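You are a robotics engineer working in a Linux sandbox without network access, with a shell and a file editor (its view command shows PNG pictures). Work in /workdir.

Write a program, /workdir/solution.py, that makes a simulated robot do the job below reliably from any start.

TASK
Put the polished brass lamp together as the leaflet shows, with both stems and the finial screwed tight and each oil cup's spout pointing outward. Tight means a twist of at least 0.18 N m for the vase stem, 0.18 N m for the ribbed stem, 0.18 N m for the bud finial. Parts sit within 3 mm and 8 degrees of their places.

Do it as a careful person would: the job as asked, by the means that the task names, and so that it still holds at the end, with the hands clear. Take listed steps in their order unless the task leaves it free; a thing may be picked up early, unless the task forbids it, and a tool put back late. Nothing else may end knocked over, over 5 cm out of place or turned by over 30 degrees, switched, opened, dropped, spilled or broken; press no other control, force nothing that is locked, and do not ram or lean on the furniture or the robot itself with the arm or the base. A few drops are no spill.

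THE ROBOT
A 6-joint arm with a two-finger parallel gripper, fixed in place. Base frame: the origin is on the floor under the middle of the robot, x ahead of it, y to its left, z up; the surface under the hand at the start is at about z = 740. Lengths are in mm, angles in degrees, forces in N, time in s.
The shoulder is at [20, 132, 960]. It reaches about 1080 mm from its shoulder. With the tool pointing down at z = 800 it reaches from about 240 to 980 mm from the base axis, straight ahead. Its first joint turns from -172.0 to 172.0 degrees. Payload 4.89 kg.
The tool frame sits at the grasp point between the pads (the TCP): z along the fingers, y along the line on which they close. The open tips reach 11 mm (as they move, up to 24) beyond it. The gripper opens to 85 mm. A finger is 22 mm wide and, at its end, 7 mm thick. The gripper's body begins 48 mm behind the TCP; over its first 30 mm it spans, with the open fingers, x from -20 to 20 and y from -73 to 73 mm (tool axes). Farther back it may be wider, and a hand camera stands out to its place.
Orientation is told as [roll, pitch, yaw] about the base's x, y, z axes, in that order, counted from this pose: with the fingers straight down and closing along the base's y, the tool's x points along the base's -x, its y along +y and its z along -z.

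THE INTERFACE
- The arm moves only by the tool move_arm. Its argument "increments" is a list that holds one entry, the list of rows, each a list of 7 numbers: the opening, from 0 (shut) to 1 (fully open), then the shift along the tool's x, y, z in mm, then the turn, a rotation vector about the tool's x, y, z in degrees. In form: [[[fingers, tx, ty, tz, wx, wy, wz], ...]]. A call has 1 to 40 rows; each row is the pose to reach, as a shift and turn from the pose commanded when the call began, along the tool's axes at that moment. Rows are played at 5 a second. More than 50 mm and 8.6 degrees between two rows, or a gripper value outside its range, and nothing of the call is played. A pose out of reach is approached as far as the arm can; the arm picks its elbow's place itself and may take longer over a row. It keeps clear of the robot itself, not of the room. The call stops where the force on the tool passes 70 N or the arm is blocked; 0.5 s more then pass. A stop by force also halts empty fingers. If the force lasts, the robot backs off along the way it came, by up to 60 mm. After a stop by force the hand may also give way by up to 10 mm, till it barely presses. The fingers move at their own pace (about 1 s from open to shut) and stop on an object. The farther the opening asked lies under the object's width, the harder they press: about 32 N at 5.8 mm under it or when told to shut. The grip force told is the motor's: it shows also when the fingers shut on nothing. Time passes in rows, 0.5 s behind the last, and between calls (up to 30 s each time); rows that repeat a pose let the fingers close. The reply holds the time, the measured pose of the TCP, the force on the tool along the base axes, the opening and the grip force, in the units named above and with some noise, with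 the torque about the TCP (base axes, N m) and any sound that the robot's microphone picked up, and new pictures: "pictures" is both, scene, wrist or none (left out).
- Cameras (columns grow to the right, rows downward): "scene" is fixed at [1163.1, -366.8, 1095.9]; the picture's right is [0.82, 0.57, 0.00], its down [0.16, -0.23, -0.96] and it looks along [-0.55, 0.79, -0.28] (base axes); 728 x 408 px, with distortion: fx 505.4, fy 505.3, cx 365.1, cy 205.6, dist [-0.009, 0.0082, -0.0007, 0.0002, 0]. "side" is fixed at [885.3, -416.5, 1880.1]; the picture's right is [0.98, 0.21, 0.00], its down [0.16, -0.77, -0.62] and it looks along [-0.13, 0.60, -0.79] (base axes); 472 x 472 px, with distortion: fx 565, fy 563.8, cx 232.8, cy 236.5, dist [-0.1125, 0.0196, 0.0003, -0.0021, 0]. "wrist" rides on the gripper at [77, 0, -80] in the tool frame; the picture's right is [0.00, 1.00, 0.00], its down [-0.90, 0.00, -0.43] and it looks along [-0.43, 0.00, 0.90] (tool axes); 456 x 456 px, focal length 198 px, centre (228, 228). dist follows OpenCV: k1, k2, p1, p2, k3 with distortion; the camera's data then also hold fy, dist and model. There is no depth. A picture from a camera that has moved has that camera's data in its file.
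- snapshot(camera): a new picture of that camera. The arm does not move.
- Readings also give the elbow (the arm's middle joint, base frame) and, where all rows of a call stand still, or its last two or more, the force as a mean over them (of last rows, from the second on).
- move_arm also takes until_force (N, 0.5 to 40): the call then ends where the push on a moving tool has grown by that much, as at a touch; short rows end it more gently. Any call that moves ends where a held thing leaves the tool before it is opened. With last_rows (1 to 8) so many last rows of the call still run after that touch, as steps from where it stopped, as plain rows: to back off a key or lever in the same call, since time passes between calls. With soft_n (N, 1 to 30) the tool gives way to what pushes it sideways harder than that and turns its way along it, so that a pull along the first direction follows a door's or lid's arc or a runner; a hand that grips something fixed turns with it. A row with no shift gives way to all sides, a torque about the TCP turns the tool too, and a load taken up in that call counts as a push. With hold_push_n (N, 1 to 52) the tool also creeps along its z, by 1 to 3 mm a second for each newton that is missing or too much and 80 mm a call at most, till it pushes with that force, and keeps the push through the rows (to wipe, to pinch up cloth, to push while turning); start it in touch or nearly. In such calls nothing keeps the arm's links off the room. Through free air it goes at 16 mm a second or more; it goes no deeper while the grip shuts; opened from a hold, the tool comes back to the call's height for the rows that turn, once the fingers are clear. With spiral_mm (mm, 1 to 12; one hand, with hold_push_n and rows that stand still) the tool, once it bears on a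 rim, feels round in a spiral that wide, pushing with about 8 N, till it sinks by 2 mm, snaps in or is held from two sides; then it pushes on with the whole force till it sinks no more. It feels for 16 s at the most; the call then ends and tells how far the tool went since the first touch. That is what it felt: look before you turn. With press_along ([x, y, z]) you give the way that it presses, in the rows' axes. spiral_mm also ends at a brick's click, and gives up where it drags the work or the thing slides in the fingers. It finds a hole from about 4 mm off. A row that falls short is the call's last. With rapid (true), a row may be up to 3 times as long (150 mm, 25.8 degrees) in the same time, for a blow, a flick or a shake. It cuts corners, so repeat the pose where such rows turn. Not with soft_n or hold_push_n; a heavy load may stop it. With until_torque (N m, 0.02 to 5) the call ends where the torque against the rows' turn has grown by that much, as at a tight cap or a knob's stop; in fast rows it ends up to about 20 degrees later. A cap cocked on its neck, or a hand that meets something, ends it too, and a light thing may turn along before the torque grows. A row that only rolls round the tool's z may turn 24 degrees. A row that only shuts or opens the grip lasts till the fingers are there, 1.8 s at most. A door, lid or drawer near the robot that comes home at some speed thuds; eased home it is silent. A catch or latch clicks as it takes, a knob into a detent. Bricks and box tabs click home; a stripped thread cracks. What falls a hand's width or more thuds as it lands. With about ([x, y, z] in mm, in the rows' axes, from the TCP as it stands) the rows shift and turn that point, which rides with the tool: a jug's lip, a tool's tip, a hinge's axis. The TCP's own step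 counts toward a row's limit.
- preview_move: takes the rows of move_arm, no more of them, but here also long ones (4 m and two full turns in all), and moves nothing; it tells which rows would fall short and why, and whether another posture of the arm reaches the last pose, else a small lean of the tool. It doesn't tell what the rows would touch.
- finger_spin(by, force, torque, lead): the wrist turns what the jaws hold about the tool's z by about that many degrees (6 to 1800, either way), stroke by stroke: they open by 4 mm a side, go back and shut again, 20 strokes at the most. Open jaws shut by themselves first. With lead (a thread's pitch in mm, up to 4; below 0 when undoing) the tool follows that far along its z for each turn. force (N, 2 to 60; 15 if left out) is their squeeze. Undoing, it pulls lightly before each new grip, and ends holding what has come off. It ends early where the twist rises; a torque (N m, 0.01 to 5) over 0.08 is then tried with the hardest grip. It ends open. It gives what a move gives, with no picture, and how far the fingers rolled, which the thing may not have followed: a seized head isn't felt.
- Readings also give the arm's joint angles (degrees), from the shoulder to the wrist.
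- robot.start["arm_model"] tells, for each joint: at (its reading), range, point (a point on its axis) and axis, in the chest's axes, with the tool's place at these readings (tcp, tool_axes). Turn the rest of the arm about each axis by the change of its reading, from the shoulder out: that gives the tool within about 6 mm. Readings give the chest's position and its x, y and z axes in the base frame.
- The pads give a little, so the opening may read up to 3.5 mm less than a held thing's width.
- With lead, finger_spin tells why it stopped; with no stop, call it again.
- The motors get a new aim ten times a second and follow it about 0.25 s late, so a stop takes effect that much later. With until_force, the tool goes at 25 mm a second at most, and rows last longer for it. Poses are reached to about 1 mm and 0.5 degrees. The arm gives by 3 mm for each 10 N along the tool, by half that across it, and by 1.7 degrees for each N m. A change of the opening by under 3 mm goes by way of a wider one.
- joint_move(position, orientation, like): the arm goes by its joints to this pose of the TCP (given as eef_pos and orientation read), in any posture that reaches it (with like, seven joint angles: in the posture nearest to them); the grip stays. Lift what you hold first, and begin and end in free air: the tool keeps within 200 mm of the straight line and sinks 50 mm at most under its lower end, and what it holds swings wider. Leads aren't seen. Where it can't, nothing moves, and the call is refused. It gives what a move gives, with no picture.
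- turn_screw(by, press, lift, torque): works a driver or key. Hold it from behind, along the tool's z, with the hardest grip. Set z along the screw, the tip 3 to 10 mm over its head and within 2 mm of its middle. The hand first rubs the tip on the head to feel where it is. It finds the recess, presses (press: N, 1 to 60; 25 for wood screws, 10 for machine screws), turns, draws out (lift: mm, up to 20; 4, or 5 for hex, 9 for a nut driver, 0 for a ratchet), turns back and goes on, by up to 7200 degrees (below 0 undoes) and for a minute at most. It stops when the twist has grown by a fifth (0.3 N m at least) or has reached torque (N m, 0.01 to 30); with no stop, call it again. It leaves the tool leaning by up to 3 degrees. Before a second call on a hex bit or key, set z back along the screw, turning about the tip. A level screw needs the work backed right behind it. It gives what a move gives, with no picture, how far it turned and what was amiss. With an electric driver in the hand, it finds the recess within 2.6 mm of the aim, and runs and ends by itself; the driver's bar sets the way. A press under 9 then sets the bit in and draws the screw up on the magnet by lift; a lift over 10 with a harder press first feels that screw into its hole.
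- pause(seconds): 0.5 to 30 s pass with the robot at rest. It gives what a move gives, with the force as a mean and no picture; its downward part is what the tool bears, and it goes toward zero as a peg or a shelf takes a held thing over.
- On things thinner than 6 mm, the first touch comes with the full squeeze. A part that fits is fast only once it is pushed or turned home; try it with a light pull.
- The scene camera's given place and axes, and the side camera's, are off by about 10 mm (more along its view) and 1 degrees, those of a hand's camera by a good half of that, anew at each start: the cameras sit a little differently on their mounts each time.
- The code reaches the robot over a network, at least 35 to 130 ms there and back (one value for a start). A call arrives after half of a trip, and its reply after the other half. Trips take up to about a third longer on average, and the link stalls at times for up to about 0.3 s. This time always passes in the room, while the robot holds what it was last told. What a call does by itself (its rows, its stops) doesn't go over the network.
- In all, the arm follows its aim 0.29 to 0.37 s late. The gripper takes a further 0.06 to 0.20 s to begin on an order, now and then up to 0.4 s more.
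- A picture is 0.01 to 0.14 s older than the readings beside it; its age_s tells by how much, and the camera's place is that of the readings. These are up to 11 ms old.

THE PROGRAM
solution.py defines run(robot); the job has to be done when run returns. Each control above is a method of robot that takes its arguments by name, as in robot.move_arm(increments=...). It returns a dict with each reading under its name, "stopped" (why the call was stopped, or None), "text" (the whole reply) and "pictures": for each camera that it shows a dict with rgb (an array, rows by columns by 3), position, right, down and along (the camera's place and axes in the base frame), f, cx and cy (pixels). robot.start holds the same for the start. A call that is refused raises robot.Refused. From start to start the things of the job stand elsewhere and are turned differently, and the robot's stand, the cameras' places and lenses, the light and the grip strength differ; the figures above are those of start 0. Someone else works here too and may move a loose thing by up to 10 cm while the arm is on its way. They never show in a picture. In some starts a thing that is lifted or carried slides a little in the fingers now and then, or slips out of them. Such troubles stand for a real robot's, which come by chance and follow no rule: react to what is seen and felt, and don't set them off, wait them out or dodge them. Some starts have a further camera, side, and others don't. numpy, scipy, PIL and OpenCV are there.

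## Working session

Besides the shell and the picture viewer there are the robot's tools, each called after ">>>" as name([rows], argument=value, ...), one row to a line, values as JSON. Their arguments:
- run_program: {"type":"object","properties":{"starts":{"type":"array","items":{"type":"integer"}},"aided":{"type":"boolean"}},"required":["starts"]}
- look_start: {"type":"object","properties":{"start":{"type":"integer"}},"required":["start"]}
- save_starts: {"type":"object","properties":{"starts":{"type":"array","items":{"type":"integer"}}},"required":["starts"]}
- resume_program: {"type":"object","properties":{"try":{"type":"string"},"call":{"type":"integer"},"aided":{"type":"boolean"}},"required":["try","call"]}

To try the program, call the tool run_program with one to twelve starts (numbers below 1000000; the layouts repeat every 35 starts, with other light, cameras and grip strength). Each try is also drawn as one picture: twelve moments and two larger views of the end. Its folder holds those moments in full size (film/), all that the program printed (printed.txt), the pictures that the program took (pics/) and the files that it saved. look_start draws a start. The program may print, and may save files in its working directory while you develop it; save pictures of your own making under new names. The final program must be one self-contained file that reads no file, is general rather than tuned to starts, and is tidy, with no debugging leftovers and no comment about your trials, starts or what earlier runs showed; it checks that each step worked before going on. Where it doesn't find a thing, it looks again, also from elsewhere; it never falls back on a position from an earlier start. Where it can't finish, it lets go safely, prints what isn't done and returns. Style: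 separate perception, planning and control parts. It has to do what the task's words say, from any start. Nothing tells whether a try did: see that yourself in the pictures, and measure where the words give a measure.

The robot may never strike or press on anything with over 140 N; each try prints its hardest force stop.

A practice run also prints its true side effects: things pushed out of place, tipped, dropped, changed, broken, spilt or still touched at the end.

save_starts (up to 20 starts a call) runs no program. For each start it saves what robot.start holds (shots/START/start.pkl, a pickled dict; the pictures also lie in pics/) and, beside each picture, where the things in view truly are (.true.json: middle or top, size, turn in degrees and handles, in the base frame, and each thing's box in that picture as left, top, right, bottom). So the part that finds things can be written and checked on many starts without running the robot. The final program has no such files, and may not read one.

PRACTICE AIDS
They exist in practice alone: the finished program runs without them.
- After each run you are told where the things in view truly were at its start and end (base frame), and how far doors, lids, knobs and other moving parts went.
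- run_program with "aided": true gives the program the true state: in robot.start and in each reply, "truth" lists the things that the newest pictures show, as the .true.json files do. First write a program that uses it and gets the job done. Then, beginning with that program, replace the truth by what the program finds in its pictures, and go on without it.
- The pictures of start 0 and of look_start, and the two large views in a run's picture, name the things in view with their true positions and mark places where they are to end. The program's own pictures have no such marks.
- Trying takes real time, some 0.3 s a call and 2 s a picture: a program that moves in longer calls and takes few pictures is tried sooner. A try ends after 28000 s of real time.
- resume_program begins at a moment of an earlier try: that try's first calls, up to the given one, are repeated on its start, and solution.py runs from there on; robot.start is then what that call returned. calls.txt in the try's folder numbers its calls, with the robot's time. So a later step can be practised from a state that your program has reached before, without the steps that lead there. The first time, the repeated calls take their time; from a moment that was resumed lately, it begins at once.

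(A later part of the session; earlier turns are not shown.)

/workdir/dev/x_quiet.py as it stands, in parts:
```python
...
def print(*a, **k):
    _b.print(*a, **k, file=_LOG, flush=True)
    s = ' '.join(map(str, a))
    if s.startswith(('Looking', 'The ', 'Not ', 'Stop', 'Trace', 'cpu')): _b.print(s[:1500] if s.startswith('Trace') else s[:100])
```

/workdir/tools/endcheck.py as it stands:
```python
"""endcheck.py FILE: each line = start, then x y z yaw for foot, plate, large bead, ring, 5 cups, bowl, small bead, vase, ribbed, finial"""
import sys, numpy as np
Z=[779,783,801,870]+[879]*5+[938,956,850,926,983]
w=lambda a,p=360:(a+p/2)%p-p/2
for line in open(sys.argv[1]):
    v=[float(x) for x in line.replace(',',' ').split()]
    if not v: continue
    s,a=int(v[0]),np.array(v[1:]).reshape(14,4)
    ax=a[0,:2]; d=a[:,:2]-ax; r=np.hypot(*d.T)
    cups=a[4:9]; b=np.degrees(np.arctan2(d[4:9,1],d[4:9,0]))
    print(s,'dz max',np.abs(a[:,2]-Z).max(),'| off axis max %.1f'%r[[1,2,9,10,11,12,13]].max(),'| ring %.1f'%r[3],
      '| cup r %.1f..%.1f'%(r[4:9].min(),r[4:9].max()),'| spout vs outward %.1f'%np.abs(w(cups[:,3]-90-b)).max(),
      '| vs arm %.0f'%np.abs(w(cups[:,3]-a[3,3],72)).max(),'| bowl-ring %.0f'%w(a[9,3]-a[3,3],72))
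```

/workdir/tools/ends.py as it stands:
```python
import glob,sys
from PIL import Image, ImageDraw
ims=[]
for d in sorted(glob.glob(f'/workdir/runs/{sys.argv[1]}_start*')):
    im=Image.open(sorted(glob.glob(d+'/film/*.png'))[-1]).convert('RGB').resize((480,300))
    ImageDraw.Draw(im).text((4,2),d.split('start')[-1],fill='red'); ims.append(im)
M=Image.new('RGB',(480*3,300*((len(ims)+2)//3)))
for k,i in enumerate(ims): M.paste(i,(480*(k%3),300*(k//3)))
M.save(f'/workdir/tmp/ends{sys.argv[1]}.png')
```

>>> run_program(starts=[147,148,149,150,151,152,153,154,155,156,157,158])

```text
start 147: the program ran to its end; ended at 1263 s after 396 calls; force stops 0; side effects: none; picture: runs/037_start147/film.png
truly, at the start (base frame, mm): lamp foot middle [582.0, -281.0, 779.0], turned 141.0 degrees; drip plate middle [548.0, -57.0, 751.0], turned -103.0 degrees; large bead middle [730.0, 94.0, 747.0], turned 0.0 degrees; five-armed ring middle [766.0, -72.0, 751.0], turned -80.0 degrees; oil cup middle [597.0, -579.0, 754.0], turned -31.0 degrees; oil cup middle [565.0, -453.0, 754.0], turned 21.0 degrees; oil cup middle [726.0, -507.0, 754.0], turned 7.0 degrees; oil cup middle [532.0, -677.0, 754.0], turned 62.0 degrees; oil cup middle [854.0, -577.0, 754.0], turned 155.0 degrees; lipped bowl middle [758.0, -334.0, 752.0], turned 137.0 degrees; small bead middle [862.0, -684.0, 746.0], turned 18.0 degrees; vase stem middle [502.0, 83.0, 781.0], turned 84.0 degrees; ribbed stem middle [882.0, 187.0, 785.0], turned -34.0 degrees; bud finial middle [748.0, -435.0, 761.0], turned 60.0 degrees
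truly, at the end (base frame, mm): lamp foot middle [582.0, -281.0, 779.0], turned 141.0 degrees; drip plate middle [582.0, -281.0, 783.0], turned -123.0 degrees; large bead middle [582.0, -281.0, 801.0], turned -40.0 degrees; five-armed ring middle [578.0, -277.0, 870.0], turned -131.0 degrees; oil cup middle [598.0, -350.0, 879.0], turned 13.0 degrees; oil cup middle [530.0, -235.0, 879.0], turned -130.0 degrees; oil cup middle [522.0, -318.0, 879.0], turned -59.0 degrees; oil cup middle [652.0, -288.0, 879.0], turned 85.0 degrees; oil cup middle [611.0, -217.0, 879.0], turned 156.0 degrees; lipped bowl middle [583.0, -280.0, 938.0], turned 154.0 degrees; small bead middle [582.0, -280.0, 956.0], turned -74.0 degrees; vase stem middle [582.0, -281.0, 850.0], turned 27.0 degrees; ribbed stem middle [582.0, -281.0, 926.0], turned -99.0 degrees; bud finial middle [582.0, -281.0, 983.0], turned 24.0 degrees
The vase stem is screwed down to 0.50 N m.
The ribbed stem is screwed down to 0.50 N m.
The bud finial is screwed down to 0.50 N m.
The lamp is together.

start 148: the program ran to its end; ended at 1251 s after 411 calls; force stops 0; side effects: none; picture: runs/037_start148/film.png
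truly, at the start (base frame, mm): lamp foot middle [635.0, 455.0, 779.0], turned 4.0 degrees; drip plate middle [322.0, 496.0, 751.0], turned 120.0 degrees; large bead middle [250.0, 626.0, 747.0], turned -168.0 degrees; five-armed ring middle [490.0, 655.0, 751.0], turned -30.0 degrees; oil cup middle [448.0, 402.0, 754.0], turned -109.0 degrees; oil cup middle [520.0, 257.0, 754.0], turned 138.0 degrees; oil cup middle [934.0, 333.0, 754.0], turned 42.0 degrees; oil cup middle [911.0, 106.0, 754.0], turned -150.0 degrees; oil cup middle [881.0, 239.0, 754.0], turned -35.0 degrees; lipped bowl middle [750.0, 46.0, 752.0], turned 138.0 degrees; small bead middle [598.0, 272.0, 746.0], turned -154.0 degrees; vase stem middle [249.0, 733.0, 781.0], turned 47.0 degrees; ribbed stem middle [413.0, 872.0, 785.0], turned 175.0 degrees; bud finial middle [663.0, 166.0, 761.0], turned 48.0 degrees
truly, at the end (base frame, mm): lamp foot middle [635.0, 455.0, 779.0], turned 3.0 degrees; drip plate middle [636.0, 456.0, 783.0], turned 101.0 degrees; large bead middle [636.0, 456.0, 801.0], turned 162.0 degrees; five-armed ring middle [629.0, 454.0, 870.0], turned -72.0 degrees; oil cup middle [594.0, 513.0, 879.0], turned -143.0 degrees; oil cup middle [676.0, 513.0, 879.0], turned 144.0 degrees; oil cup middle [703.0, 435.0, 879.0], turned 72.0 degrees; oil cup middle [568.0, 434.0, 879.0], turned -71.0 degrees; oil cup middle [636.0, 385.0, 879.0], turned 0.0 degrees; lipped bowl middle [636.0, 456.0, 938.0], turned 145.0 degrees; small bead middle [635.0, 456.0, 956.0], turned -145.0 degrees; vase stem middle [635.0, 455.0, 850.0], turned -14.0 degrees; ribbed stem middle [635.0, 455.0, 926.0], turned 115.0 degrees; bud finial middle [635.0, 455.0, 983.0], turned 34.0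 degrees
The vase stem is screwed down to 0.50 N m.
The ribbed stem is screwed down to 0.50 N m.
Looking again: the oil cup is not under the hand
The bud finial is screwed down to 0.50 N m.
The lamp is together.

start 149: the program ran to its end; ended at 1445 s after 472 calls; force stops 0; side effects: none; picture: runs/037_start149/film.png
truly, at the start (base frame, mm): lamp foot middle [778.0, 463.0, 779.0], turned -46.0 degrees; drip plate middle [408.0, 438.0, 751.0], turned 146.0 degrees; large bead middle [298.0, 568.0, 747.0], turned -8.0 degrees; five-armed ring middle [608.0, 599.0, 751.0], turned -152.0 degrees; oil cup middle [698.0, 364.0, 754.0], turned -37.0 degrees; oil cup middle [787.0, 256.0, 754.0], turned -46.0 degrees; oil cup middle [1054.0, 288.0, 754.0], turned -38.0 degrees; oil cup middle [885.0, 141.0, 754.0], turned -48.0 degrees; oil cup middle [894.0, 235.0, 754.0], turned 34.0 degrees; lipped bowl middle [578.0, 285.0, 752.0], turned -2.0 degrees; small bead middle [946.0, 353.0, 746.0], turned -49.0 degrees; vase stem middle [384.0, 749.0, 781.0], turned -166.0 degrees; ribbed stem middle [455.0, 652.0, 785.0], turned -86.0 degrees; bud finial middle [827.0, 333.0, 761.0], turned 72.0 degrees
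truly, at the end (base frame, mm): lamp foot middle [759.0, 451.0, 779.0], turned -44.0 degrees; drip plate middle [760.0, 450.0, 783.0], turned 137.0 degrees; large bead middle [760.0, 451.0, 801.0], turned -42.0 degrees; five-armed ring middle [756.0, 456.0, 870.0], turned -139.0 degrees; oil cup middle [796.0, 511.0, 879.0], turned 150.0 degrees; oil cup middle [695.0, 422.0, 879.0], turned -67.0 degrees; oil cup middle [767.0, 381.0, 879.0], turned 5.0 degrees; oil cup middle [829.0, 435.0, 879.0], turned 77.0 degrees; oil cup middle [713.0, 503.0, 879.0], turned -139.0 degrees; lipped bowl middle [759.0, 451.0, 938.0], turned 9.0 degrees; small bead middle [759.0, 450.0, 956.0], turned -58.0 degrees; vase stem middle [759.0, 451.0, 850.0], turned 142.0 degrees; ribbed stem middle [759.0, 451.0, 926.0], turned -144.0 degrees; bud finial middle [759.0, 451.0, 983.0], turned 45.0 degrees
The vase stem is screwed down to 0.50 N m.
The ribbed stem is screwed down to 0.50 N m.
Looking again: the part has slipped in the fingers, or out of them
The bud finial is screwed down to 0.50 N m.
The lamp is together.

start 150: the program ran to its end; ended at 1236 s after 406 calls; force stops 0; side effects: none; picture: runs/037_start150/film.png
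truly, at the start (base frame, mm): lamp foot middle [350.0, 468.0, 779.0], turned -142.0 degrees; drip plate middle [504.0, 363.0, 751.0], turned -43.0 degrees; large bead middle [290.0, 784.0, 747.0], turned 0.0 degrees; five-armed ring middle [577.0, 551.0, 751.0], turned -49.0 degrees; oil cup middle [799.0, 609.0, 754.0], turned -148.0 degrees; oil cup middle [1042.0, 244.0, 754.0], turned 179.0 degrees; oil cup middle [842.0, 395.0, 754.0], turned -89.0 degrees; oil cup middle [799.0, 205.0, 754.0], turned 29.0 degrees; oil cup middle [726.0, 327.0, 754.0], turned 111.0 degrees; lipped bowl middle [572.0, 214.0, 752.0], turned 47.0 degrees; small bead middle [814.0, 315.0, 746.0], turned 67.0 degrees; vase stem middle [431.0, 614.0, 781.0], turned -93.0 degrees; ribbed stem middle [407.0, 704.0, 785.0], turned 179.0 degrees; bud finial middle [880.0, 457.0, 761.0], turned 154.0 degrees
truly, at the end (base frame, mm): lamp foot middle [349.0, 468.0, 779.0], turned -142.0 degrees; drip plate middle [349.0, 467.0, 783.0], turned -24.0 degrees; large bead middle [349.0, 467.0, 801.0], turned -21.0 degrees; five-armed ring middle [345.0, 464.0, 870.0], turned -46.0 degrees; oil cup middle [287.0, 502.0, 879.0], turned -119.0 degrees; oil cup middle [362.0, 538.0, 879.0], turned 169.0 degrees; oil cup middle [299.0, 420.0, 879.0], turned -45.0 degrees; oil cup middle [419.0, 478.0, 879.0], turned 97.0 degrees; oil cup middle [380.0, 405.0, 879.0], turned 23.0 degrees; lipped bowl middle [349.0, 468.0, 938.0], turned 101.0 degrees; small bead middle [349.0, 468.0, 956.0], turned 96.0 degrees; vase stem middle [349.0, 468.0, 850.0], turned -119.0 degrees; ribbed stem middle [349.0, 468.0, 926.0], turned 143.0 degrees; bud finial middle [349.0, 468.0, 983.0], turned 147.0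 degrees
The vase stem is screwed down to 0.50 N m.
The ribbed stem is screwed down to 0.50 N m.
The bud finial is screwed down to 0.50 N m.
The lamp is together.

start 151: the program ran to its end; ended at 1127 s after 331 calls; force stops 0; side effects: none; picture: runs/037_start151/film.png
truly, at the start (base frame, mm): lamp foot middle [469.0, 282.0, 779.0], turned 106.0 degrees; drip plate middle [410.0, 541.0, 751.0], turned 55.0 degrees; large bead middle [356.0, 859.0, 747.0], turned 44.0 degrees; five-armed ring middle [546.0, 656.0, 751.0], turned -45.0 degrees; oil cup middle [623.0, 376.0, 754.0], turned 166.0 degrees; oil cup middle [549.0, 429.0, 754.0], turned -43.0 degrees; oil cup middle [929.0, 279.0, 754.0], turned -7.0 degrees; oil cup middle [735.0, 256.0, 754.0], turned -83.0 degrees; oil cup middle [585.0, 170.0, 754.0], turned -172.0 degrees; lipped bowl middle [830.0, 66.0, 752.0], turned -21.0 degrees; small bead middle [725.0, 35.0, 746.0], turned -130.0 degrees; vase stem middle [322.0, 356.0, 781.0], turned -49.0 degrees; ribbed stem middle [286.0, 642.0, 785.0], turned 74.0 degrees; bud finial middle [670.0, 453.0, 761.0], turned 53.0 degrees
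truly, at the end (base frame, mm): lamp foot middle [469.0, 282.0, 779.0], turned 106.0 degrees; drip plate middle [469.0, 283.0, 783.0], turned 25.0 degrees; large bead middle [469.0, 283.0, 801.0], turned 4.0 degrees; five-armed ring middle [463.0, 280.0, 870.0], turned -72.0 degrees; oil cup middle [510.0, 340.0, 879.0], turned 144.0 degrees; oil cup middle [536.0, 261.0, 879.0], turned 72.0 degrees; oil cup middle [470.0, 212.0, 879.0], turned 0.0 degrees; oil cup middle [402.0, 261.0, 879.0], turned -72.0 degrees; oil cup middle [428.0, 339.0, 879.0], turned -144.0 degrees; lipped bowl middle [470.0, 282.0, 938.0], turned 4.0 degrees; small bead middle [470.0, 281.0, 956.0], turned -101.0 degrees; vase stem middle [469.0, 282.0, 850.0], turned -91.0 degrees; ribbed stem middle [469.0, 282.0, 926.0], turned 13.0 degrees; bud finial middle [469.0, 282.0, 983.0], turned 12.0 degrees
The vase stem is screwed down to 0.50 N m.
The ribbed stem is screwed down to 0.50 N m.
The bud finial is screwed down to 0.43 N m.
The lamp is together.

start 152: the program ran to its end; ended at 1275 s after 385 calls; force stops 0; side effects: none; picture: runs/037_start152/film.png
truly, at the start (base frame, mm): lamp foot middle [745.0, 466.0, 779.0], turned 132.0 degrees; drip plate middle [388.0, 443.0, 751.0], turned 113.0 degrees; large bead middle [283.0, 769.0, 747.0], turned 95.0 degrees; five-armed ring middle [599.0, 621.0, 751.0], turned -107.0 degrees; oil cup middle [509.0, 367.0, 754.0], turned 138.0 degrees; oil cup middle [862.0, 122.0, 754.0], turned -8.0 degrees; oil cup middle [785.0, 301.0, 754.0], turned 50.0 degrees; oil cup middle [908.0, 197.0, 754.0], turned -15.0 degrees; oil cup middle [708.0, 327.0, 754.0], turned -130.0 degrees; lipped bowl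 middle [929.0, 366.0, 752.0], turned 177.0 degrees; small bead middle [701.0, 16.0, 746.0], turned 147.0 degrees; vase stem middle [397.0, 789.0, 781.0], turned 54.0 degrees; ribbed stem middle [449.0, 660.0, 785.0], turned 99.0 degrees; bud finial middle [617.0, 242.0, 761.0], turned -53.0 degrees
truly, at the end (base frame, mm): lamp foot middle [745.0, 465.0, 779.0], turned 131.0 degrees; drip plate middle [746.0, 465.0, 783.0], turned 101.0 degrees; large bead middle [745.0, 466.0, 801.0], turned 54.0 degrees; five-armed ring middle [741.0, 470.0, 870.0], turned -135.0 degrees; oil cup middle [777.0, 528.0, 879.0], turned 153.0 degrees; oil cup middle [815.0, 454.0, 879.0], turned 80.0 degrees; oil cup middle [695.0, 515.0, 879.0], turned -136.0 degrees; oil cup middle [756.0, 396.0, 879.0], turned 9.0 degrees; oil cup middle [682.0, 434.0, 879.0], turned -64.0 degrees; lipped bowl middle [746.0, 466.0, 938.0], turned 157.0 degrees; small bead middle [744.0, 465.0, 956.0], turned -174.0 degrees; vase stem middle [745.0, 465.0, 850.0], turned 4.0 degrees; ribbed stem middle [745.0, 465.0, 926.0], turned 59.0 degrees; bud finial middle [745.0, 465.0, 983.0], turned -71.0 degrees
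The vase stem is screwed down to 0.47 N m.
The ribbed stem is screwed down to 0.43 N m.
The bud finial is screwed down to 0.40 N m.
The lamp is together.

start 153: the program ran to its end; ended at 1286 s after 431 calls; force stops 0; side effects: none; picture: runs/037_start153/film.png
truly, at the start (base frame, mm): lamp foot middle [643.0, 507.0, 779.0], turned -66.0 degrees; drip plate middle [364.0, 546.0, 751.0], turned -37.0 degrees; large bead middle [423.0, 844.0, 747.0], turned 142.0 degrees; five-armed ring middle [492.0, 672.0, 751.0], turned -51.0 degrees; oil cup middle [482.0, 466.0, 754.0], turned 137.0 degrees; oil cup middle [778.0, 305.0, 754.0], turned -105.0 degrees; oil cup middle [924.0, 316.0, 754.0], turned 107.0 degrees; oil cup middle [804.0, 384.0, 754.0], turned -129.0 degrees; oil cup middle [1009.0, 223.0, 754.0], turned 68.0 degrees; lipped bowl middle [611.0, 271.0, 752.0], turned 165.0 degrees; small bead middle [840.0, 206.0, 746.0], turned 159.0 degrees; vase stem middle [227.0, 775.0, 781.0], turned 140.0 degrees; ribbed stem middle [235.0, 661.0, 785.0], turned -18.0 degrees; bud finial middle [850.0, 480.0, 761.0], turned -18.0 degrees
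truly, at the end (base frame, mm): lamp foot middle [642.0, 507.0, 779.0], turned -67.0 degrees; drip plate middle [643.0, 508.0, 783.0], turned -57.0 degrees; large bead middle [643.0, 507.0, 801.0], turned 114.0 degrees; five-armed ring middle [637.0, 505.0, 870.0], turned -60.0 degrees; oil cup middle [657.0, 439.0, 879.0], turned 11.0 degrees; oil cup middle [581.0, 472.0, 879.0], turned -60.0 degrees; oil cup middle [672.0, 572.0, 879.0], turned 155.0 degrees; oil cup middle [590.0, 555.0, 879.0], turned -132.0 degrees; oil cup middle [712.0, 500.0, 879.0], turned 84.0 degrees; lipped bowl middle [642.0, 508.0, 938.0], turned 159.0 degrees; small bead middle [642.0, 507.0, 956.0], turned -177.0 degrees; vase stem middle [642.0, 507.0, 850.0], turned 78.0 degrees; ribbed stem middle [642.0, 507.0, 926.0], turned -66.0 degrees; bud finial middle [642.0, 507.0, 983.0], turned -52.0 degrees
The vase stem is screwed down to 0.50 N m.
The ribbed stem is screwed down to 0.50 N m.
Looking again: the bud finial did not come to its seat
The bud finial is screwed down to 0.50 N m.
The lamp is together.

start 154: the program ran to its end; ended at 1807 s after 394 calls; force stops 0; side effects: none; picture: runs/037_start154/film.png
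truly, at the start (base frame, mm): lamp foot middle [429.0, 310.0, 779.0], turned 90.0 degrees; drip plate middle [311.0, 488.0, 751.0], turned 121.0 degrees; large bead middle [217.0, 586.0, 747.0], turned 123.0 degrees; five-armed ring middle [493.0, 662.0, 751.0], turned -54.0 degrees; oil cup middle [573.0, 405.0, 754.0], turned -150.0 degrees; oil cup middle [698.0, 317.0, 754.0], turned 121.0 degrees; oil cup middle [664.0, 239.0, 754.0], turned 66.0 degrees; oil cup middle [881.0, 315.0, 754.0], turned 47.0 degrees; oil cup middle [829.0, 180.0, 754.0], turned 144.0 degrees; lipped bowl middle [714.0, 440.0, 752.0], turned 126.0 degrees; small bead middle [811.0, 350.0, 746.0], turned -54.0 degrees; vase stem middle [275.0, 766.0, 781.0], turned 120.0 degrees; ribbed stem middle [241.0, 830.0, 785.0], turned -93.0 degrees; bud finial middle [731.0, 145.0, 761.0], turned -148.0 degrees
truly, at the end (base frame, mm): lamp foot middle [429.0, 310.0, 779.0], turned 88.0 degrees; drip plate middle [430.0, 310.0, 783.0], turned 99.0 degrees; large bead middle [430.0, 309.0, 801.0], turned 81.0 degrees; five-armed ring middle [424.0, 309.0, 870.0], turned -77.0 degrees; oil cup middle [393.0, 370.0, 879.0], turned -150.0 degrees; oil cup middle [362.0, 293.0, 879.0], turned -76.0 degrees; oil cup middle [425.0, 240.0, 879.0], turned -4.0 degrees; oil cup middle [495.0, 284.0, 879.0], turned 67.0 degrees; oil cup middle [475.0, 364.0, 879.0], turned 140.0 degrees; lipped bowl middle [430.0, 311.0, 938.0], turned 137.0 degrees; small bead middle [430.0, 310.0, 956.0], turned -60.0 degrees; vase stem middle [429.0, 310.0, 850.0], turned 52.0 degrees; ribbed stem middle [429.0, 310.0, 926.0], turned -168.0 degrees; bud finial middle [429.0, 310.0, 983.0], turned 180.0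 degrees
The vase stem is screwed down to 0.50 N m.
The ribbed stem is screwed down to 0.48 N m.
Looking again: the bud finial did not come to the end of its thread
The bud finial is screwed down to 0.38 N m.
The lamp is together.

start 155: the program ran to its end; ended at 1192 s after 357 calls; force stops 0; side effects: none; picture: runs/037_start155/film.png
truly, at the start (base frame, mm): lamp foot middle [733.0, 408.0, 779.0], turned 137.0 degrees; drip plate middle [358.0, 438.0, 751.0], turned 65.0 degrees; large bead middle [297.0, 594.0, 747.0], turned -87.0 degrees; five-armed ring middle [457.0, 750.0, 751.0], turned -114.0 degrees; oil cup middle [556.0, 292.0, 754.0], turned 22.0 degrees; oil cup middle [641.0, 265.0, 754.0], turned 113.0 degrees; oil cup middle [841.0, 205.0, 754.0], turned -56.0 degrees; oil cup middle [560.0, 422.0, 754.0], turned 166.0 degrees; oil cup middle [555.0, 150.0, 754.0], turned 27.0 degrees; lipped bowl middle [971.0, 237.0, 752.0], turned -61.0 degrees; small bead middle [651.0, 126.0, 746.0], turned 68.0 degrees; vase stem middle [358.0, 641.0, 781.0], turned 61.0 degrees; ribbed stem middle [196.0, 488.0, 785.0], turned -25.0 degrees; bud finial middle [734.0, 48.0, 761.0], turned 77.0 degrees
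truly, at the end (base frame, mm): lamp foot middle [733.0, 408.0, 779.0], turned 137.0 degrees; drip plate middle [733.0, 407.0, 783.0], turned 45.0 degrees; large bead middle [733.0, 408.0, 801.0], turned -115.0 degrees; five-armed ring middle [730.0, 413.0, 870.0], turned -143.0 degrees; oil cup middle [735.0, 337.0, 879.0], turned 1.0 degrees; oil cup middle [690.0, 464.0, 879.0], turned -144.0 degrees; oil cup middle [667.0, 385.0, 879.0], turned -71.0 degrees; oil cup middle [773.0, 466.0, 879.0], turned 146.0 degrees; oil cup middle [801.0, 387.0, 879.0], turned 73.0 degrees; lipped bowl middle [732.0, 408.0, 938.0], turned -67.0 degrees; small bead middle [733.0, 408.0, 956.0], turned 89.0 degrees; vase stem middle [733.0, 408.0, 850.0], turned 7.0 degrees; ribbed stem middle [733.0, 408.0, 926.0], turned -92.0 degrees; bud finial middle [733.0, 408.0, 983.0], turned 75.0 degrees
The vase stem is screwed down to 0.50 N m.
The ribbed stem is screwed down to 0.50 N m.
The bud finial is screwed down to 0.50 N m.
The lamp is together.

start 156: the program ran to its end; ended at 1230 s after 382 calls; force stops 0; side effects: none; picture: runs/037_start156/film.png
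truly, at the start (base frame, mm): lamp foot middle [523.0, 575.0, 779.0], turned 2.0 degrees; drip plate middle [245.0, 551.0, 751.0], turned 151.0 degrees; large bead middle [75.0, 670.0, 747.0], turned 8.0 degrees; five-armed ring middle [361.0, 771.0, 751.0], turned 47.0 degrees; oil cup middle [465.0, 280.0, 754.0], turned 173.0 degrees; oil cup middle [574.0, 365.0, 754.0], turned 173.0 degrees; oil cup middle [595.0, 258.0, 754.0], turned 105.0 degrees; oil cup middle [470.0, 168.0, 754.0], turned 62.0 degrees; oil cup middle [747.0, 449.0, 754.0], turned -177.0 degrees; lipped bowl middle [361.0, 429.0, 752.0], turned 93.0 degrees; small bead middle [727.0, 241.0, 746.0], turned 104.0 degrees; vase stem middle [89.0, 757.0, 781.0], turned 37.0 degrees; ribbed stem middle [272.0, 865.0, 785.0], turned 154.0 degrees; bud finial middle [878.0, 255.0, 761.0], turned 34.0 degrees
truly, at the end (base frame, mm): lamp foot middle [523.0, 574.0, 779.0], turned 0.0 degrees; drip plate middle [523.0, 574.0, 783.0], turned 130.0 degrees; large bead middle [524.0, 574.0, 801.0], turned -33.0 degrees; five-armed ring middle [525.0, 568.0, 870.0], turned 21.0 degrees; oil cup middle [542.0, 642.0, 879.0], turned 165.0 degrees; oil cup middle [468.0, 530.0, 879.0], turned -51.0 degrees; oil cup middle [548.0, 508.0, 879.0], turned 19.0 degrees; oil cup middle [594.0, 577.0, 879.0], turned 92.0 degrees; oil cup middle [465.0, 613.0, 879.0], turned -123.0 degrees; lipped bowl middle [523.0, 574.0, 938.0], turned 95.0 degrees; small bead middle [523.0, 574.0, 956.0], turned 131.0 degrees; vase stem middle [523.0, 574.0, 850.0], turned -21.0 degrees; ribbed stem middle [523.0, 574.0, 926.0], turned 104.0 degrees; bud finial middle [523.0, 574.0, 983.0], turned 36.0 degrees
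The vase stem is screwed down to 0.50 N m.
The ribbed stem is screwed down to 0.45 N m.
Looking again: the oil cup is not under the hand
The bud finial is screwed down to 0.28 N m.
The lamp is together.

start 157: the program ran to its end; ended at 1212 s after 384 calls; force stops 0; side effects: none; picture: runs/037_start157/film.png
truly, at the start (base frame, mm): lamp foot middle [378.0, 432.0, 779.0], turned -163.0 degrees; drip plate middle [230.0, 609.0, 751.0], turned 146.0 degrees; large bead middle [82.0, 674.0, 747.0], turned 100.0 degrees; five-armed ring middle [426.0, 807.0, 751.0], turned -38.0 degrees; oil cup middle [575.0, 611.0, 754.0], turned -171.0 degrees; oil cup middle [818.0, 423.0, 754.0], turned -148.0 degrees; oil cup middle [634.0, 294.0, 754.0], turned 98.0 degrees; oil cup middle [461.0, 643.0, 754.0], turned 178.0 degrees; oil cup middle [639.0, 414.0, 754.0], turned -79.0 degrees; lipped bowl middle [878.0, 538.0, 752.0], turned -72.0 degrees; small bead middle [909.0, 394.0, 746.0], turned -167.0 degrees; vase stem middle [343.0, 940.0, 781.0], turned 121.0 degrees; ribbed stem middle [75.0, 770.0, 785.0], turned 96.0 degrees; bud finial middle [620.0, 679.0, 761.0], turned -137.0 degrees
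truly, at the end (base frame, mm): lamp foot middle [378.0, 431.0, 779.0], turned -163.0 degrees; drip plate middle [379.0, 431.0, 783.0], turned 121.0 degrees; large bead middle [379.0, 431.0, 801.0], turned 61.0 degrees; five-armed ring middle [373.0, 427.0, 870.0], turned -49.0 degrees; oil cup middle [395.0, 499.0, 879.0], turned 167.0 degrees; oil cup middle [318.0, 468.0, 879.0], turned -121.0 degrees; oil cup middle [449.0, 436.0, 879.0], turned 95.0 degrees; oil cup middle [406.0, 366.0, 879.0], turned 24.0 degrees; oil cup middle [325.0, 385.0, 879.0], turned -50.0 degrees; lipped bowl middle [378.0, 431.0, 938.0], turned -45.0 degrees; small bead middle [378.0, 431.0, 956.0], turned -147.0 degrees; vase stem middle [378.0, 431.0, 850.0], turned 64.0 degrees; ribbed stem middle [378.0, 431.0, 926.0], turned 27.0 degrees; bud finial middle [378.0, 431.0, 983.0], turned -178.0 degrees
The vase stem is screwed down to 0.50 N m.
The ribbed stem is screwed down to 0.50 N m.
The bud finial is screwed down to 0.50 N m.
The lamp is together.

start 158: the program ran to its end; ended at 1095 s after 349 calls; force stops 0; side effects: none; picture: runs/037_start158/film.png
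truly, at the start (base frame, mm): lamp foot middle [734.0, -83.0, 779.0], turned -99.0 degrees; drip plate middle [497.0, 71.0, 751.0], turned 57.0 degrees; large bead middle [720.0, 138.0, 747.0], turned 7.0 degrees; five-armed ring middle [893.0, 258.0, 751.0], turned 120.0 degrees; oil cup middle [551.0, -219.0, 754.0], turned 109.0 degrees; oil cup middle [734.0, -412.0, 754.0], turned 36.0 degrees; oil cup middle [735.0, -310.0, 754.0], turned 13.0 degrees; oil cup middle [741.0, -221.0, 754.0], turned -160.0 degrees; oil cup middle [594.0, -129.0, 754.0], turned -23.0 degrees; lipped bowl middle [754.0, -530.0, 752.0], turned 74.0 degrees; small bead middle [851.0, -272.0, 746.0], turned 126.0 degrees; vase stem middle [437.0, 223.0, 781.0], turned 126.0 degrees; ribbed stem middle [687.0, 272.0, 785.0], turned 37.0 degrees; bud finial middle [892.0, -361.0, 761.0], turned -135.0 degrees
truly, at the end (base frame, mm): lamp foot middle [734.0, -83.0, 779.0], turned -99.0 degrees; drip plate middle [735.0, -83.0, 783.0], turned 52.0 degrees; large bead middle [735.0, -83.0, 801.0], turned -14.0 degrees; five-armed ring middle [740.0, -81.0, 870.0], turned 106.0 degrees; oil cup middle [801.0, -63.0, 879.0], turned 106.0 degrees; oil cup middle [690.0, -138.0, 879.0], turned -38.0 degrees; oil cup middle [773.0, -141.0, 879.0], turned 34.0 degrees; oil cup middle [667.0, -58.0, 879.0], turned -110.0 degrees; oil cup middle [737.0, -12.0, 879.0], turned 178.0 degrees; lipped bowl middle [734.0, -84.0, 938.0], turned 110.0 degrees; small bead middle [733.0, -83.0, 956.0], turned 134.0 degrees; vase stem middle [734.0, -83.0, 850.0], turned 73.0 degrees; ribbed stem middle [734.0, -83.0, 926.0], turned -16.0 degrees; bud finial middle [734.0, -83.0, 983.0], turned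 -156.0 degrees
The vase stem is screwed down to 0.50 N m.
The ribbed stem is screwed down to 0.50 N m.
The bud finial is screwed down to 0.50 N m.
The lamp is together.
```

```bash
cd /workdir; cat > tmp/e037.txt <<'E'
147 582 -281 779 141 582 -281 783 -123 582 -281 801 -40 578 -277 870 -131 598 -350 879 13 530 -235 879 -130 522 -318 879 -59 652 -288 879 85 611 -217 879 156 583 -280 938 154 582 -280 956 -74 582 -281 850 27 582 -281 926 -99 582 -281 983 24
148 635 455 779 3 636 456 783 101 636 456 801 162 629 454 870 -72 594 513 879 -143 676 513 879 144 703 435 879 72 568 434 879 -71 636 385 879 0 636 456 938 145 635 456 956 -145 635 455 850 -14 635 455 926 115 635 455 983 34
149 759 451 779 -44 760 450 783 137 760 451 801 -42 756 456 870 -139 796 511 879 150 695 422 879 -67 767 381 879 5 829 435 879 77 713 503 879 -139 759 451 938 9 759 450 956 -58 759 451 850 142 759 451 926 -144 759 451 983 45
150 349 468 779 -142 349 467 783 -24 349 467 801 -21 345 464 870 -46 287 502 879 -119 362 538 879 169 299 420 879 -45 419 478 879 97 380 405 879 23 349 468 938 101 349 468 956 96 349 468 850 -119 349 468 926 143 349 468 983 147
151 469 282 779 106 469 283 783 25 469 283 801 4 463 280 870 -72 510 340 879 144 536 261 879 72 470 212 879 0 402 261 879 -72 428 339 879 -144 470 282 938 4 470 281 956 -101 469 282 850 -91 469 282 926 13 469 282 983 12
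152 745 465 779 131 746 465 783 101 745 466 801 54 741 470 870 -135 777 528 879 153 815 454 879 80 695 515 879 -136 756 396 879 9 682 434 879 -64 746 466 938 157 744 465 956 -174 745 465 850 4 745 465 926 59 745 465 983 -71
153 642 507 779 -67 643 508 783 -57 643 507 801 114 637 505 870 -60 657 439 879 11 581 472 879 -60 672 572 879 155 590 555 879 -132 712 500 879 84 642 508 938 159 642 507 956 -177 642 507 850 78 642 507 926 -66 642 507 983 -52
154 429 310 779 88 430 310 783 99 430 309 801 81 424 309 870 -77 393 370 879 -150 362 293 879 -76 425 240 879 -4 495 284 879 67 475 364 879 140 430 311 938 137 430 310 956 -60 429 310 850 52 429 310 926 -168 429 310 983 180
155 733 408 779 137 733 407 783 45 733 408 801 -115 730 413 870 -143 735 337 879 1 690 464 879 -144 667 385 879 -71 773 466 879 146 801 387 879 73 732 408 938 -67 733 408 956 89 733 408 850 7 733 408 926 -92 733 408 983 75
156 523 574 779 0 523 574 783 130 524 574 801 -33 525 568 870 21 542 642 879 165 468 530 879 -51 548 508 879 19 594 577 879 92 465 613 879 -123 523 574 938 95 523 574 956 131 523 574 850 -21 523 574 926 104 523 574 983 36
157 378 431 779 -163 379 431 783 121 379 431 801 61 373 427 870 -49 395 499 879 167 318 468 879 -121 449 436 879 95 406 366 879 24 325 385 879 -50 378 431 938 -45 378 431 956 -147 378 431 850 64 378 431 926 27 378 431 983 -178
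158 734 -83 779 -99 735 -83 783 52 735 -83 801 -14 740 -81 870 106 801 -63 879 106 690 -138 879 -38 773 -141 879 34 667 -58 879 -110 737 -12 879 178 734 -84 938 110 733 -83 956 134 734 -83 850 73 734 -83 926 -16 734 -83 983 -156
E
python tools/endcheck.py tmp/e037.txt; python tools/ends.py 037; tail -85 runs/037_start154/calls.txt | awk '{printf "%s %s %s | ", $1,$2,$4}'; echo; ls runs/037_start154/film
```

```text
147 dz max 0.0 | off axis max 1.4 | ring 5.7 | cup r 69.4..70.8 | spout vs outward 1.5 | vs arm 1 | bowl-ring -3
148 dz max 0.0 | off axis max 1.4 | ring 6.1 | cup r 70.0..71.0 | spout vs outward 1.7 | vs arm 1 | bowl-ring 1
149 dz max 0.0 | off axis max 1.4 | ring 5.8 | cup r 69.4..71.8 | spout vs outward 1.7 | vs arm 1 | bowl-ring 4
150 dz max 0.0 | off axis max 1.0 | ring 5.7 | cup r 69.3..71.2 | spout vs outward 3.2 | vs arm 3 | bowl-ring 3
151 dz max 0.0 | off axis max 1.4 | ring 6.3 | cup r 70.0..71.0 | spout vs outward 0.8 | vs arm 0 | bowl-ring 4
152 dz max 0.0 | off axis max 1.4 | ring 6.4 | cup r 69.9..70.9 | spout vs outward 1.1 | vs arm 1 | bowl-ring 4
153 dz max 0.0 | off axis max 1.4 | ring 5.4 | cup r 69.6..71.6 | spout vs outward 1.4 | vs arm 1 | bowl-ring 3
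154 dz max 0.0 | off axis max 1.4 | ring 5.1 | cup r 69.1..70.9 | spout vs outward 1.5 | vs arm 1 | bowl-ring -2
155 dz max 0.0 | off axis max 1.0 | ring 5.8 | cup r 69.9..71.2 | spout vs outward 1.5 | vs arm 1 | bowl-ring 4
156 dz max 0.0 | off axis max 1.0 | ring 6.3 | cup r 69.9..71.1 | spout vs outward 1.7 | vs arm 2 | bowl-ring 2
157 dz max 0.0 | off axis max 1.0 | ring 6.4 | cup r 70.1..71.2 | spout vs outward 1.0 | vs arm 1 | bowl-ring 4
158 dz max 0.0 | off axis max 1.0 | ring 6.3 | cup r 69.9..71.5 | spout vs outward 0.7 | vs arm 0 | bowl-ring 4
310 948.0 move_arm | 311 952.1 move_arm | 312 1016.4 finger_spin | 313 1078.2 finger_spin | 314 1140.1 finger_spin | 315 1210.0 finger_spin | 316 1211.3 move_arm | 317 1213.1 move_arm | 318 1215.6 move_arm | 319 1274.7 finger_spin | 320 1276.0 move_arm | 321 1277.8 move_arm | 322 1280.3 move_arm | 323 1356.6 finger_spin | 324 1358.0 move_arm | 325 1359.7 move_arm | 326 1362.2 move_arm | 327 1430.6 finger_spin | 328 1432.0 move_arm | 329 1433.7 move_arm | 330 1436.2 move_arm | 331 1503.4 finger_spin | 332 1504.8 move_arm | 333 1506.5 move_arm | 334 1509.0 move_arm | 335 1510.3 move_arm | 336 1512.5 move_arm | 337 1514.4 move_arm | 338 1515.8 move_arm | 339 1523.9 move_arm | 340 1525.8 move_arm | 341 1525.9 snapshot | 342 1528.1 move_arm | 343 1528.2 snapshot | 344 1530.4 move_arm | 345 1530.5 snapshot | 346 1532.7 move_arm | 347 1532.8 snapshot | 348 1535.0 move_arm | 349 1535.1 snapshot | 350 1540.8 move_arm | 351 1540.9 snapshot | 352 1543.1 move_arm | 353 1543.2 snapshot | 354 1545.4 move_arm | 355 1545.5 snapshot | 356 1550.0 move_arm | 357 1550.2 snapshot | 358 1551.8 move_arm | 359 1552.0 snapshot | 360 1554.5 move_arm | 361 1558.5 move_arm | 362 1562.0 move_arm | 363 1563.3 move_arm | 364 1564.6 move_arm | 365 1565.9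 move_arm | 366 1567.2 move_arm | 367 1568.6 move_arm | 368 1640.9 finger_spin | 369 1642.2 move_arm | 370 1644.0 move_arm | 371 1646.5 move_arm | 372 1721.7 finger_spin | 373 1723.0 move_arm | 374 1744.2 finger_spin | 375 1773.9 finger_spin | 376 1775.8 move_arm | 377 1777.8 move_arm | 378 1779.6 move_arm | 379 1781.7 move_arm | 380 1781.8 snapshot | 381 1783.4 move_arm | 382 1783.5 snapshot | 383 1785.8 move_arm | 384 1785.9 snapshot | 385 1789.3 move_arm | 386 1789.4 snapshot | 387 1793.8 move_arm | 388 1793.9 snapshot | 389 1796.4 move_arm | 390 1796.5 snapshot | 391 1800.7 move_arm | 392 1800.8 snapshot | 393 1802.7 move_arm | 394 1807.2 move_arm | 
00_0s.png
01_54s.png
02_79s.png
03_124s.png
04_159s.png
05_332s.png
06_450s.png
07_715s.png
08_890s.png
09_1275s.png
10_1507s.png
11_1807s.png
```

View /workdir/tmp/ends037.png

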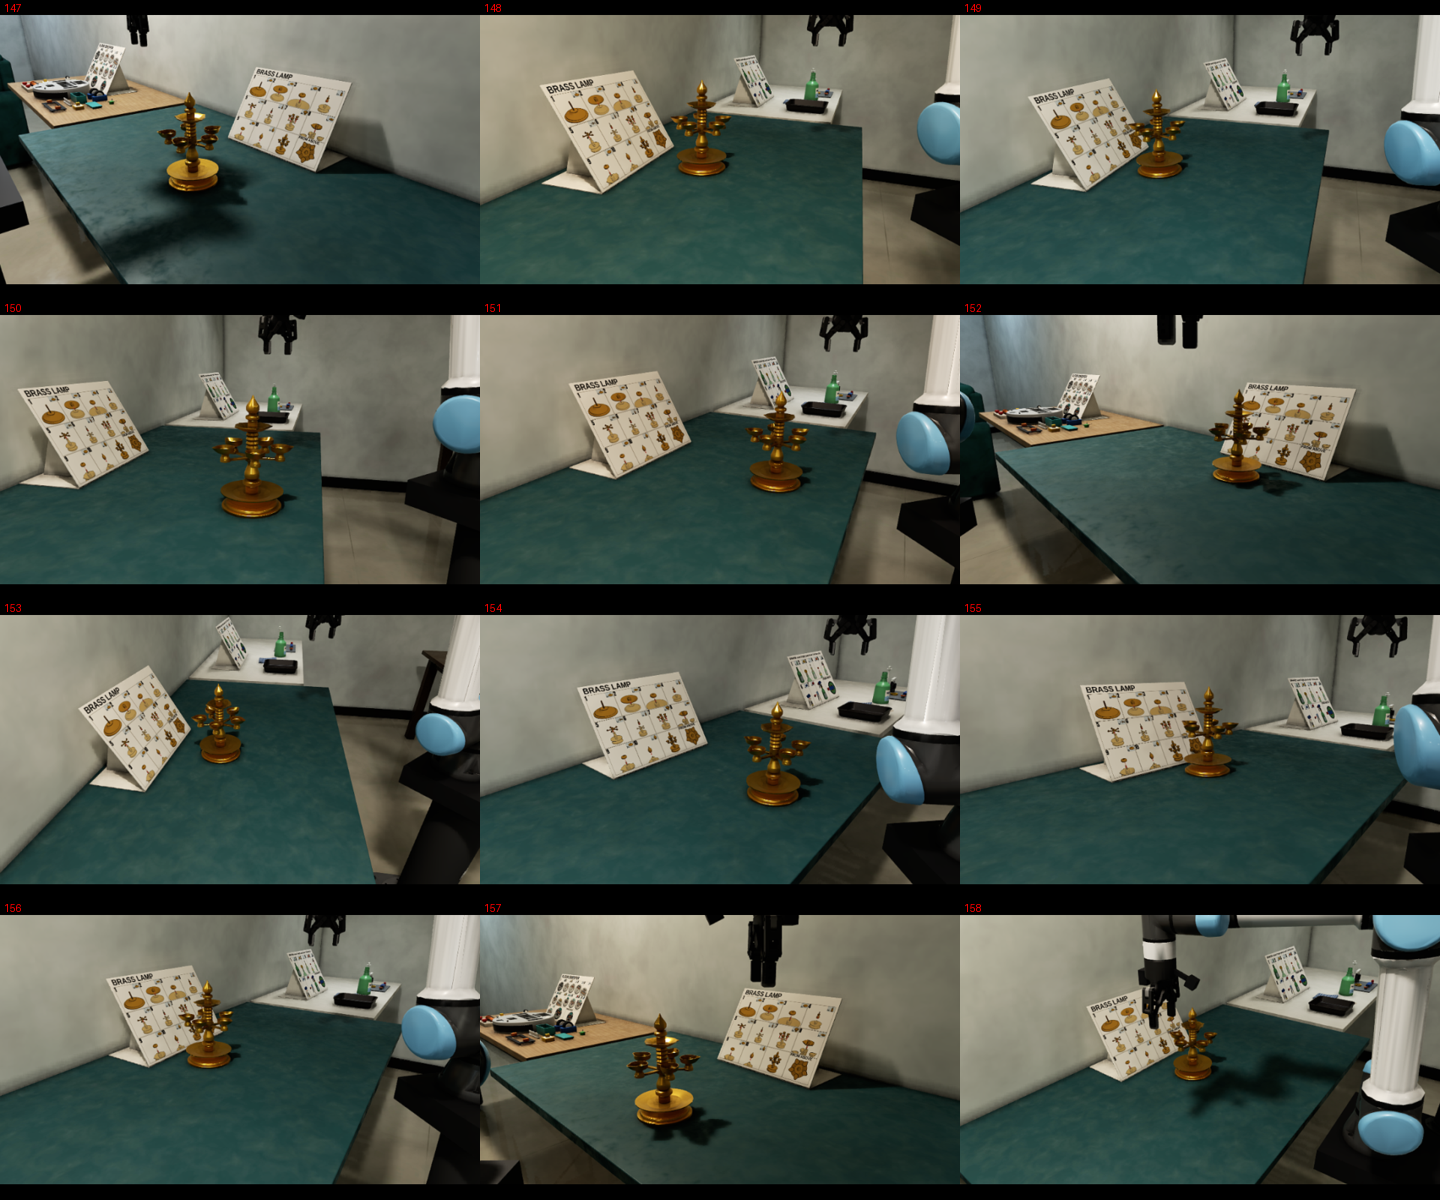

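```bash
cd /workdir; python - <<'E'
from PIL import Image
d='runs/037_start154/film/'
ims=[Image.open(d+f).convert('RGB') for f in ('09_1275s.png','10_1507s.png','11_1807s.png')]
print(ims[0].size)
W,H=ims[0].size
box=(int(W*.55),int(H*.18),int(W*.78),int(H*.72))
cs=[i.crop(box).resize(((box[2]-box[0])*3,(box[3]-box[1])*3),Image.LANCZOS) for i in ims]
M=Image.new('RGB',(sum(c.width for c in cs),cs[0].height))
for k,c in enumerate(cs): M.paste(c,(k*c.width,0))
M.save('tmp/f154.png')
E
ls runs/037_start154/pics | tail -42 | tr '\n' ' '; grep -h finger_spin runs/036_start*/log.txt | cut -c1-250 | head -40
```

```text
(640, 400)
324_wrist.json 324_wrist.png 337_wrist.json 337_wrist.png 339_wrist.json 339_wrist.png 342_wrist.json 342_wrist.png 390_wrist.json 390_wrist.png 392_wrist.json 392_wrist.png 394_wrist.json 394_wrist.png 396_wrist.json 396_wrist.png 398_wrist.json 398_wrist.png 400_wrist.json 400_wrist.png 402_wrist.json 402_wrist.png 404_wrist.json 404_wrist.png 406_wrist.json 406_wrist.png 408_wrist.json 408_wrist.png 431_wrist.json 431_wrist.png 433_wrist.json 433_wrist.png 435_wrist.json 435_wrist.png 437_wrist.json 437_wrist.png 439_wrist.json 439_wrist.png 441_wrist.json 441_wrist.png 443_wrist.json 443_wrist.png       [338.8] finger_spin [744.9, 465.7, 844.4] w 53.6 F [-0.4, 0.5, 0.4] fingers rolled: 1060.0 | strokes: 7
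      [400.2] finger_spin [744.2, 465.3, 843.8] w 53.9 F [0.6, -0.4, -0.6] fingers rolled: 568.0 | strokes: 6 | stopped: it turns too hard, or the strokes slip, at about 0.47 N m
      [556.8] finger_spin [745.1, 465.6, 927.2] w 42.1 F [0.9, 1.1, -0.7] fingers rolled: 1060.0 | strokes: 7
      [631.2] finger_spin [745.1, 464.4, 928.3] w 42.7 F [-0.6, 0.4, -0.3] fingers rolled: 799.0 | strokes: 7 | stopped: it turns too hard, or the strokes slip, at about 0.38 N m
      [651.0] finger_spin [744.5, 465.3, 928.9] w 43.4 F [0.2, -0.3, 0.5] fingers rolled: 200.0 | strokes: 2
      [671.4] finger_spin [744.2, 463.0, 929.9] w 42.8 F [1.0, 0.4, -0.6] fingers rolled: 200.0 | strokes: 2
      [1177.5] finger_spin [744.6, 464.5, 994.8] w 44.3 F [-0.6, -0.6, 1.0] fingers rolled: 1050.0 | strokes: 7
      [1239.0] finger_spin [744.7, 465.0, 992.1] w 44.3 F [-0.5, 0.3, 0.6] fingers rolled: 900.0 | strokes: 6
      [1274.5] finger_spin [744.5, 464.9, 991.0] w 43.3 F [0.0, 0.3, 0.2] fingers rolled: 214.0 | strokes: 4 | stopped: it turns too hard, or the strokes slip, at about 0.33 N m
      [1294.5] finger_spin [744.3, 464.9, 990.0] w 44.4 F [0.1, -0.1, 0.1] fingers rolled: 200.0 | strokes: 3
      [1323.8] finger_spin [744.3, 465.1, 989.1] w 43.1 F [0.1, -0.2, -0.3] fingers rolled: 200.0 | strokes: 4
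      [288.0] finger_spin [237.3, 404.8, 846.7] w 54.4 F [0.5, -0.2, 0.5] fingers rolled: 1050.0 | strokes: 7
      [337.8] finger_spin [237.5, 404.9, 853.4] w 54.8 F [-0.6, -0.2, -1.0] fingers rolled: 423.0 | strokes: 5 | stopped: the twist at the wrist rose to the torque asked for
      [479.9] finger_spin [237.2, 405.0, 928.1] w 42.2 F [0.1, 0.1, 0.2] fingers rolled: 1040.0 | strokes: 7
      [540.3] finger_spin [237.3, 404.5, 928.4] w 42.5 F [0.4, 0.1, 0.4] fingers rolled: 619.0 | strokes: 6 | stopped: it turns too hard, or the strokes slip, at about 0.45 N m
      [1070.0] finger_spin [237.3, 404.8, 995.7] w 42.5 F [-0.8, -0.6, 0.0] fingers rolled: 1050.0 | strokes: 7
      [1132.4] finger_spin [237.3, 403.8, 993.4] w 42.5 F [-0.7, -0.9, -0.1] fingers rolled: 900.0 | strokes: 6
      [1182.3] finger_spin [237.7, 404.6, 993.0] w 43.1 F [-0.9, -0.3, -0.3] fingers rolled: 387.0 | strokes: 5 | stopped: it turns too hard, or the strokes slip, at about 0.33 N m
      [1203.5] finger_spin [237.0, 404.8, 993.3] w 44.0 F [-0.8, -0.1, -0.2] fingers rolled: 200.0 | strokes: 3
      [1232.0] finger_spin [237.4, 404.8, 993.5] w 43.2 F [0.0, 1.2, -0.5] fingers rolled: 126.0 | strokes: 4 | stopped: it turns too hard, or the strokes slip, at about 0.36 N m
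      [326.9] finger_spin [762.3, 153.3, 846.4] w 52.2 F [-0.4, -0.2, 0.6] fingers rolled: 1050.0 | strokes: 7
      [377.9] finger_spin [762.5, 152.8, 844.0] w 52.2 F [-0.2, -0.5, -0.5] fingers rolled: 413.0 | strokes: 5 | stopped: it turns too hard, or the strokes slip, at about 0.41 N m
      [532.9] finger_spin [762.6, 153.1, 928.8] w 42.3 F [0.8, -0.4, -0.5] fingers rolled: 1050.0 | strokes: 7
      [583.0] finger_spin [762.2, 153.2, 928.4] w 42.6 F [0.0, -1.1, -0.1] fingers rolled: 465.0 | strokes: 5 | stopped: it turns too hard, or the strokes slip, at about 0.41 N m
      [1084.5] finger_spin [762.4, 153.4, 996.3] w 42.8 F [0.1, -0.5, -0.9] fingers rolled: 1050.0 | strokes: 7
      [1146.8] finger_spin [762.2, 153.1, 994.0] w 43.8 F [0.0, -0.4, 0.3] fingers rolled: 900.0 | strokes: 6
      [1221.4] finger_spin [762.0, 153.4, 993.5] w 43.8 F [-0.8, -0.1, 0.1] fingers rolled: 747.0 | strokes: 7 | stopped: it turns too hard, or the strokes slip, at about 0.34 N m
      [1241.4] finger_spin [761.4, 154.3, 993.8] w 44.4 F [0.3, -0.4, 0.1] fingers rolled: 200.0 | strokes: 3
      [1262.7] finger_spin [762.1, 153.7, 993.7] w 43.6 F [0.3, 0.2, 0.1] fingers rolled: 200.0 | strokes: 3
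      [446.7] finger_spin [718.9, 509.8, 844.6] w 54.4 F [0.1, 0.1, -0.5] fingers rolled: 1050.0 | strokes: 7
      [499.8] finger_spin [718.4, 509.3, 843.2] w 52.1 F [-0.6, 0.3, 0.1] fingers rolled: 499.0 | strokes: 5 | stopped: the twist at the wrist rose to the torque asked for
      [651.5] finger_spin [718.6, 509.3, 928.2] w 43.4 F [0.3, -0.3, 0.5] fingers rolled: 1050.0 | strokes: 7
      [700.5] finger_spin [718.6, 509.3, 927.3] w 42.6 F [-0.1, 0.1, 1.2] fingers rolled: 465.0 | strokes: 5 | stopped: it turns too hard, or the strokes slip, at about 0.41 N m
      [1123.5] finger_spin [718.5, 509.3, 994.6] w 44.0 F [0.5, 0.2, -0.4] fingers rolled: 1050.0 | strokes: 7
      [1185.8] finger_spin [718.5, 509.0, 992.3] w 44.0 F [0.5, -0.3, -0.4] fingers rolled: 900.0 | strokes: 6
      [1260.6] finger_spin [718.5, 509.5, 989.4] w 43.2 F [0.1, 0.5, -0.8] fingers rolled: 682.0 | strokes: 8
      [1329.2] finger_spin [718.5, 509.1, 988.1] w 44.3 F [-0.4, 0.8, -0.1] fingers rolled: 760.0 | strokes: 7
      [1371.8] finger_spin [718.5, 509.1, 989.4] w 44.2 F [-0.4, -0.4, 0.2] fingers rolled: 208.0 | strokes: 4 | stopped: it turns too hard, or the strokes slip, at about 0.32 N m
      [1393.4] finger_spin [718.2, 509.3, 990.5] w 44.2 F [-0.1, 0.0, -0.1] fingers rolled: 200.0 | strokes: 3
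      [1421.9] finger_spin [718.3, 509.3, 988.9] w 43.3 F [-0.5, -0.5, 0.6] fingers rolled: 126.0 | strokes: 4 | stopped: it turns too hard, or the strokes slip, at about 0.33 N m
```

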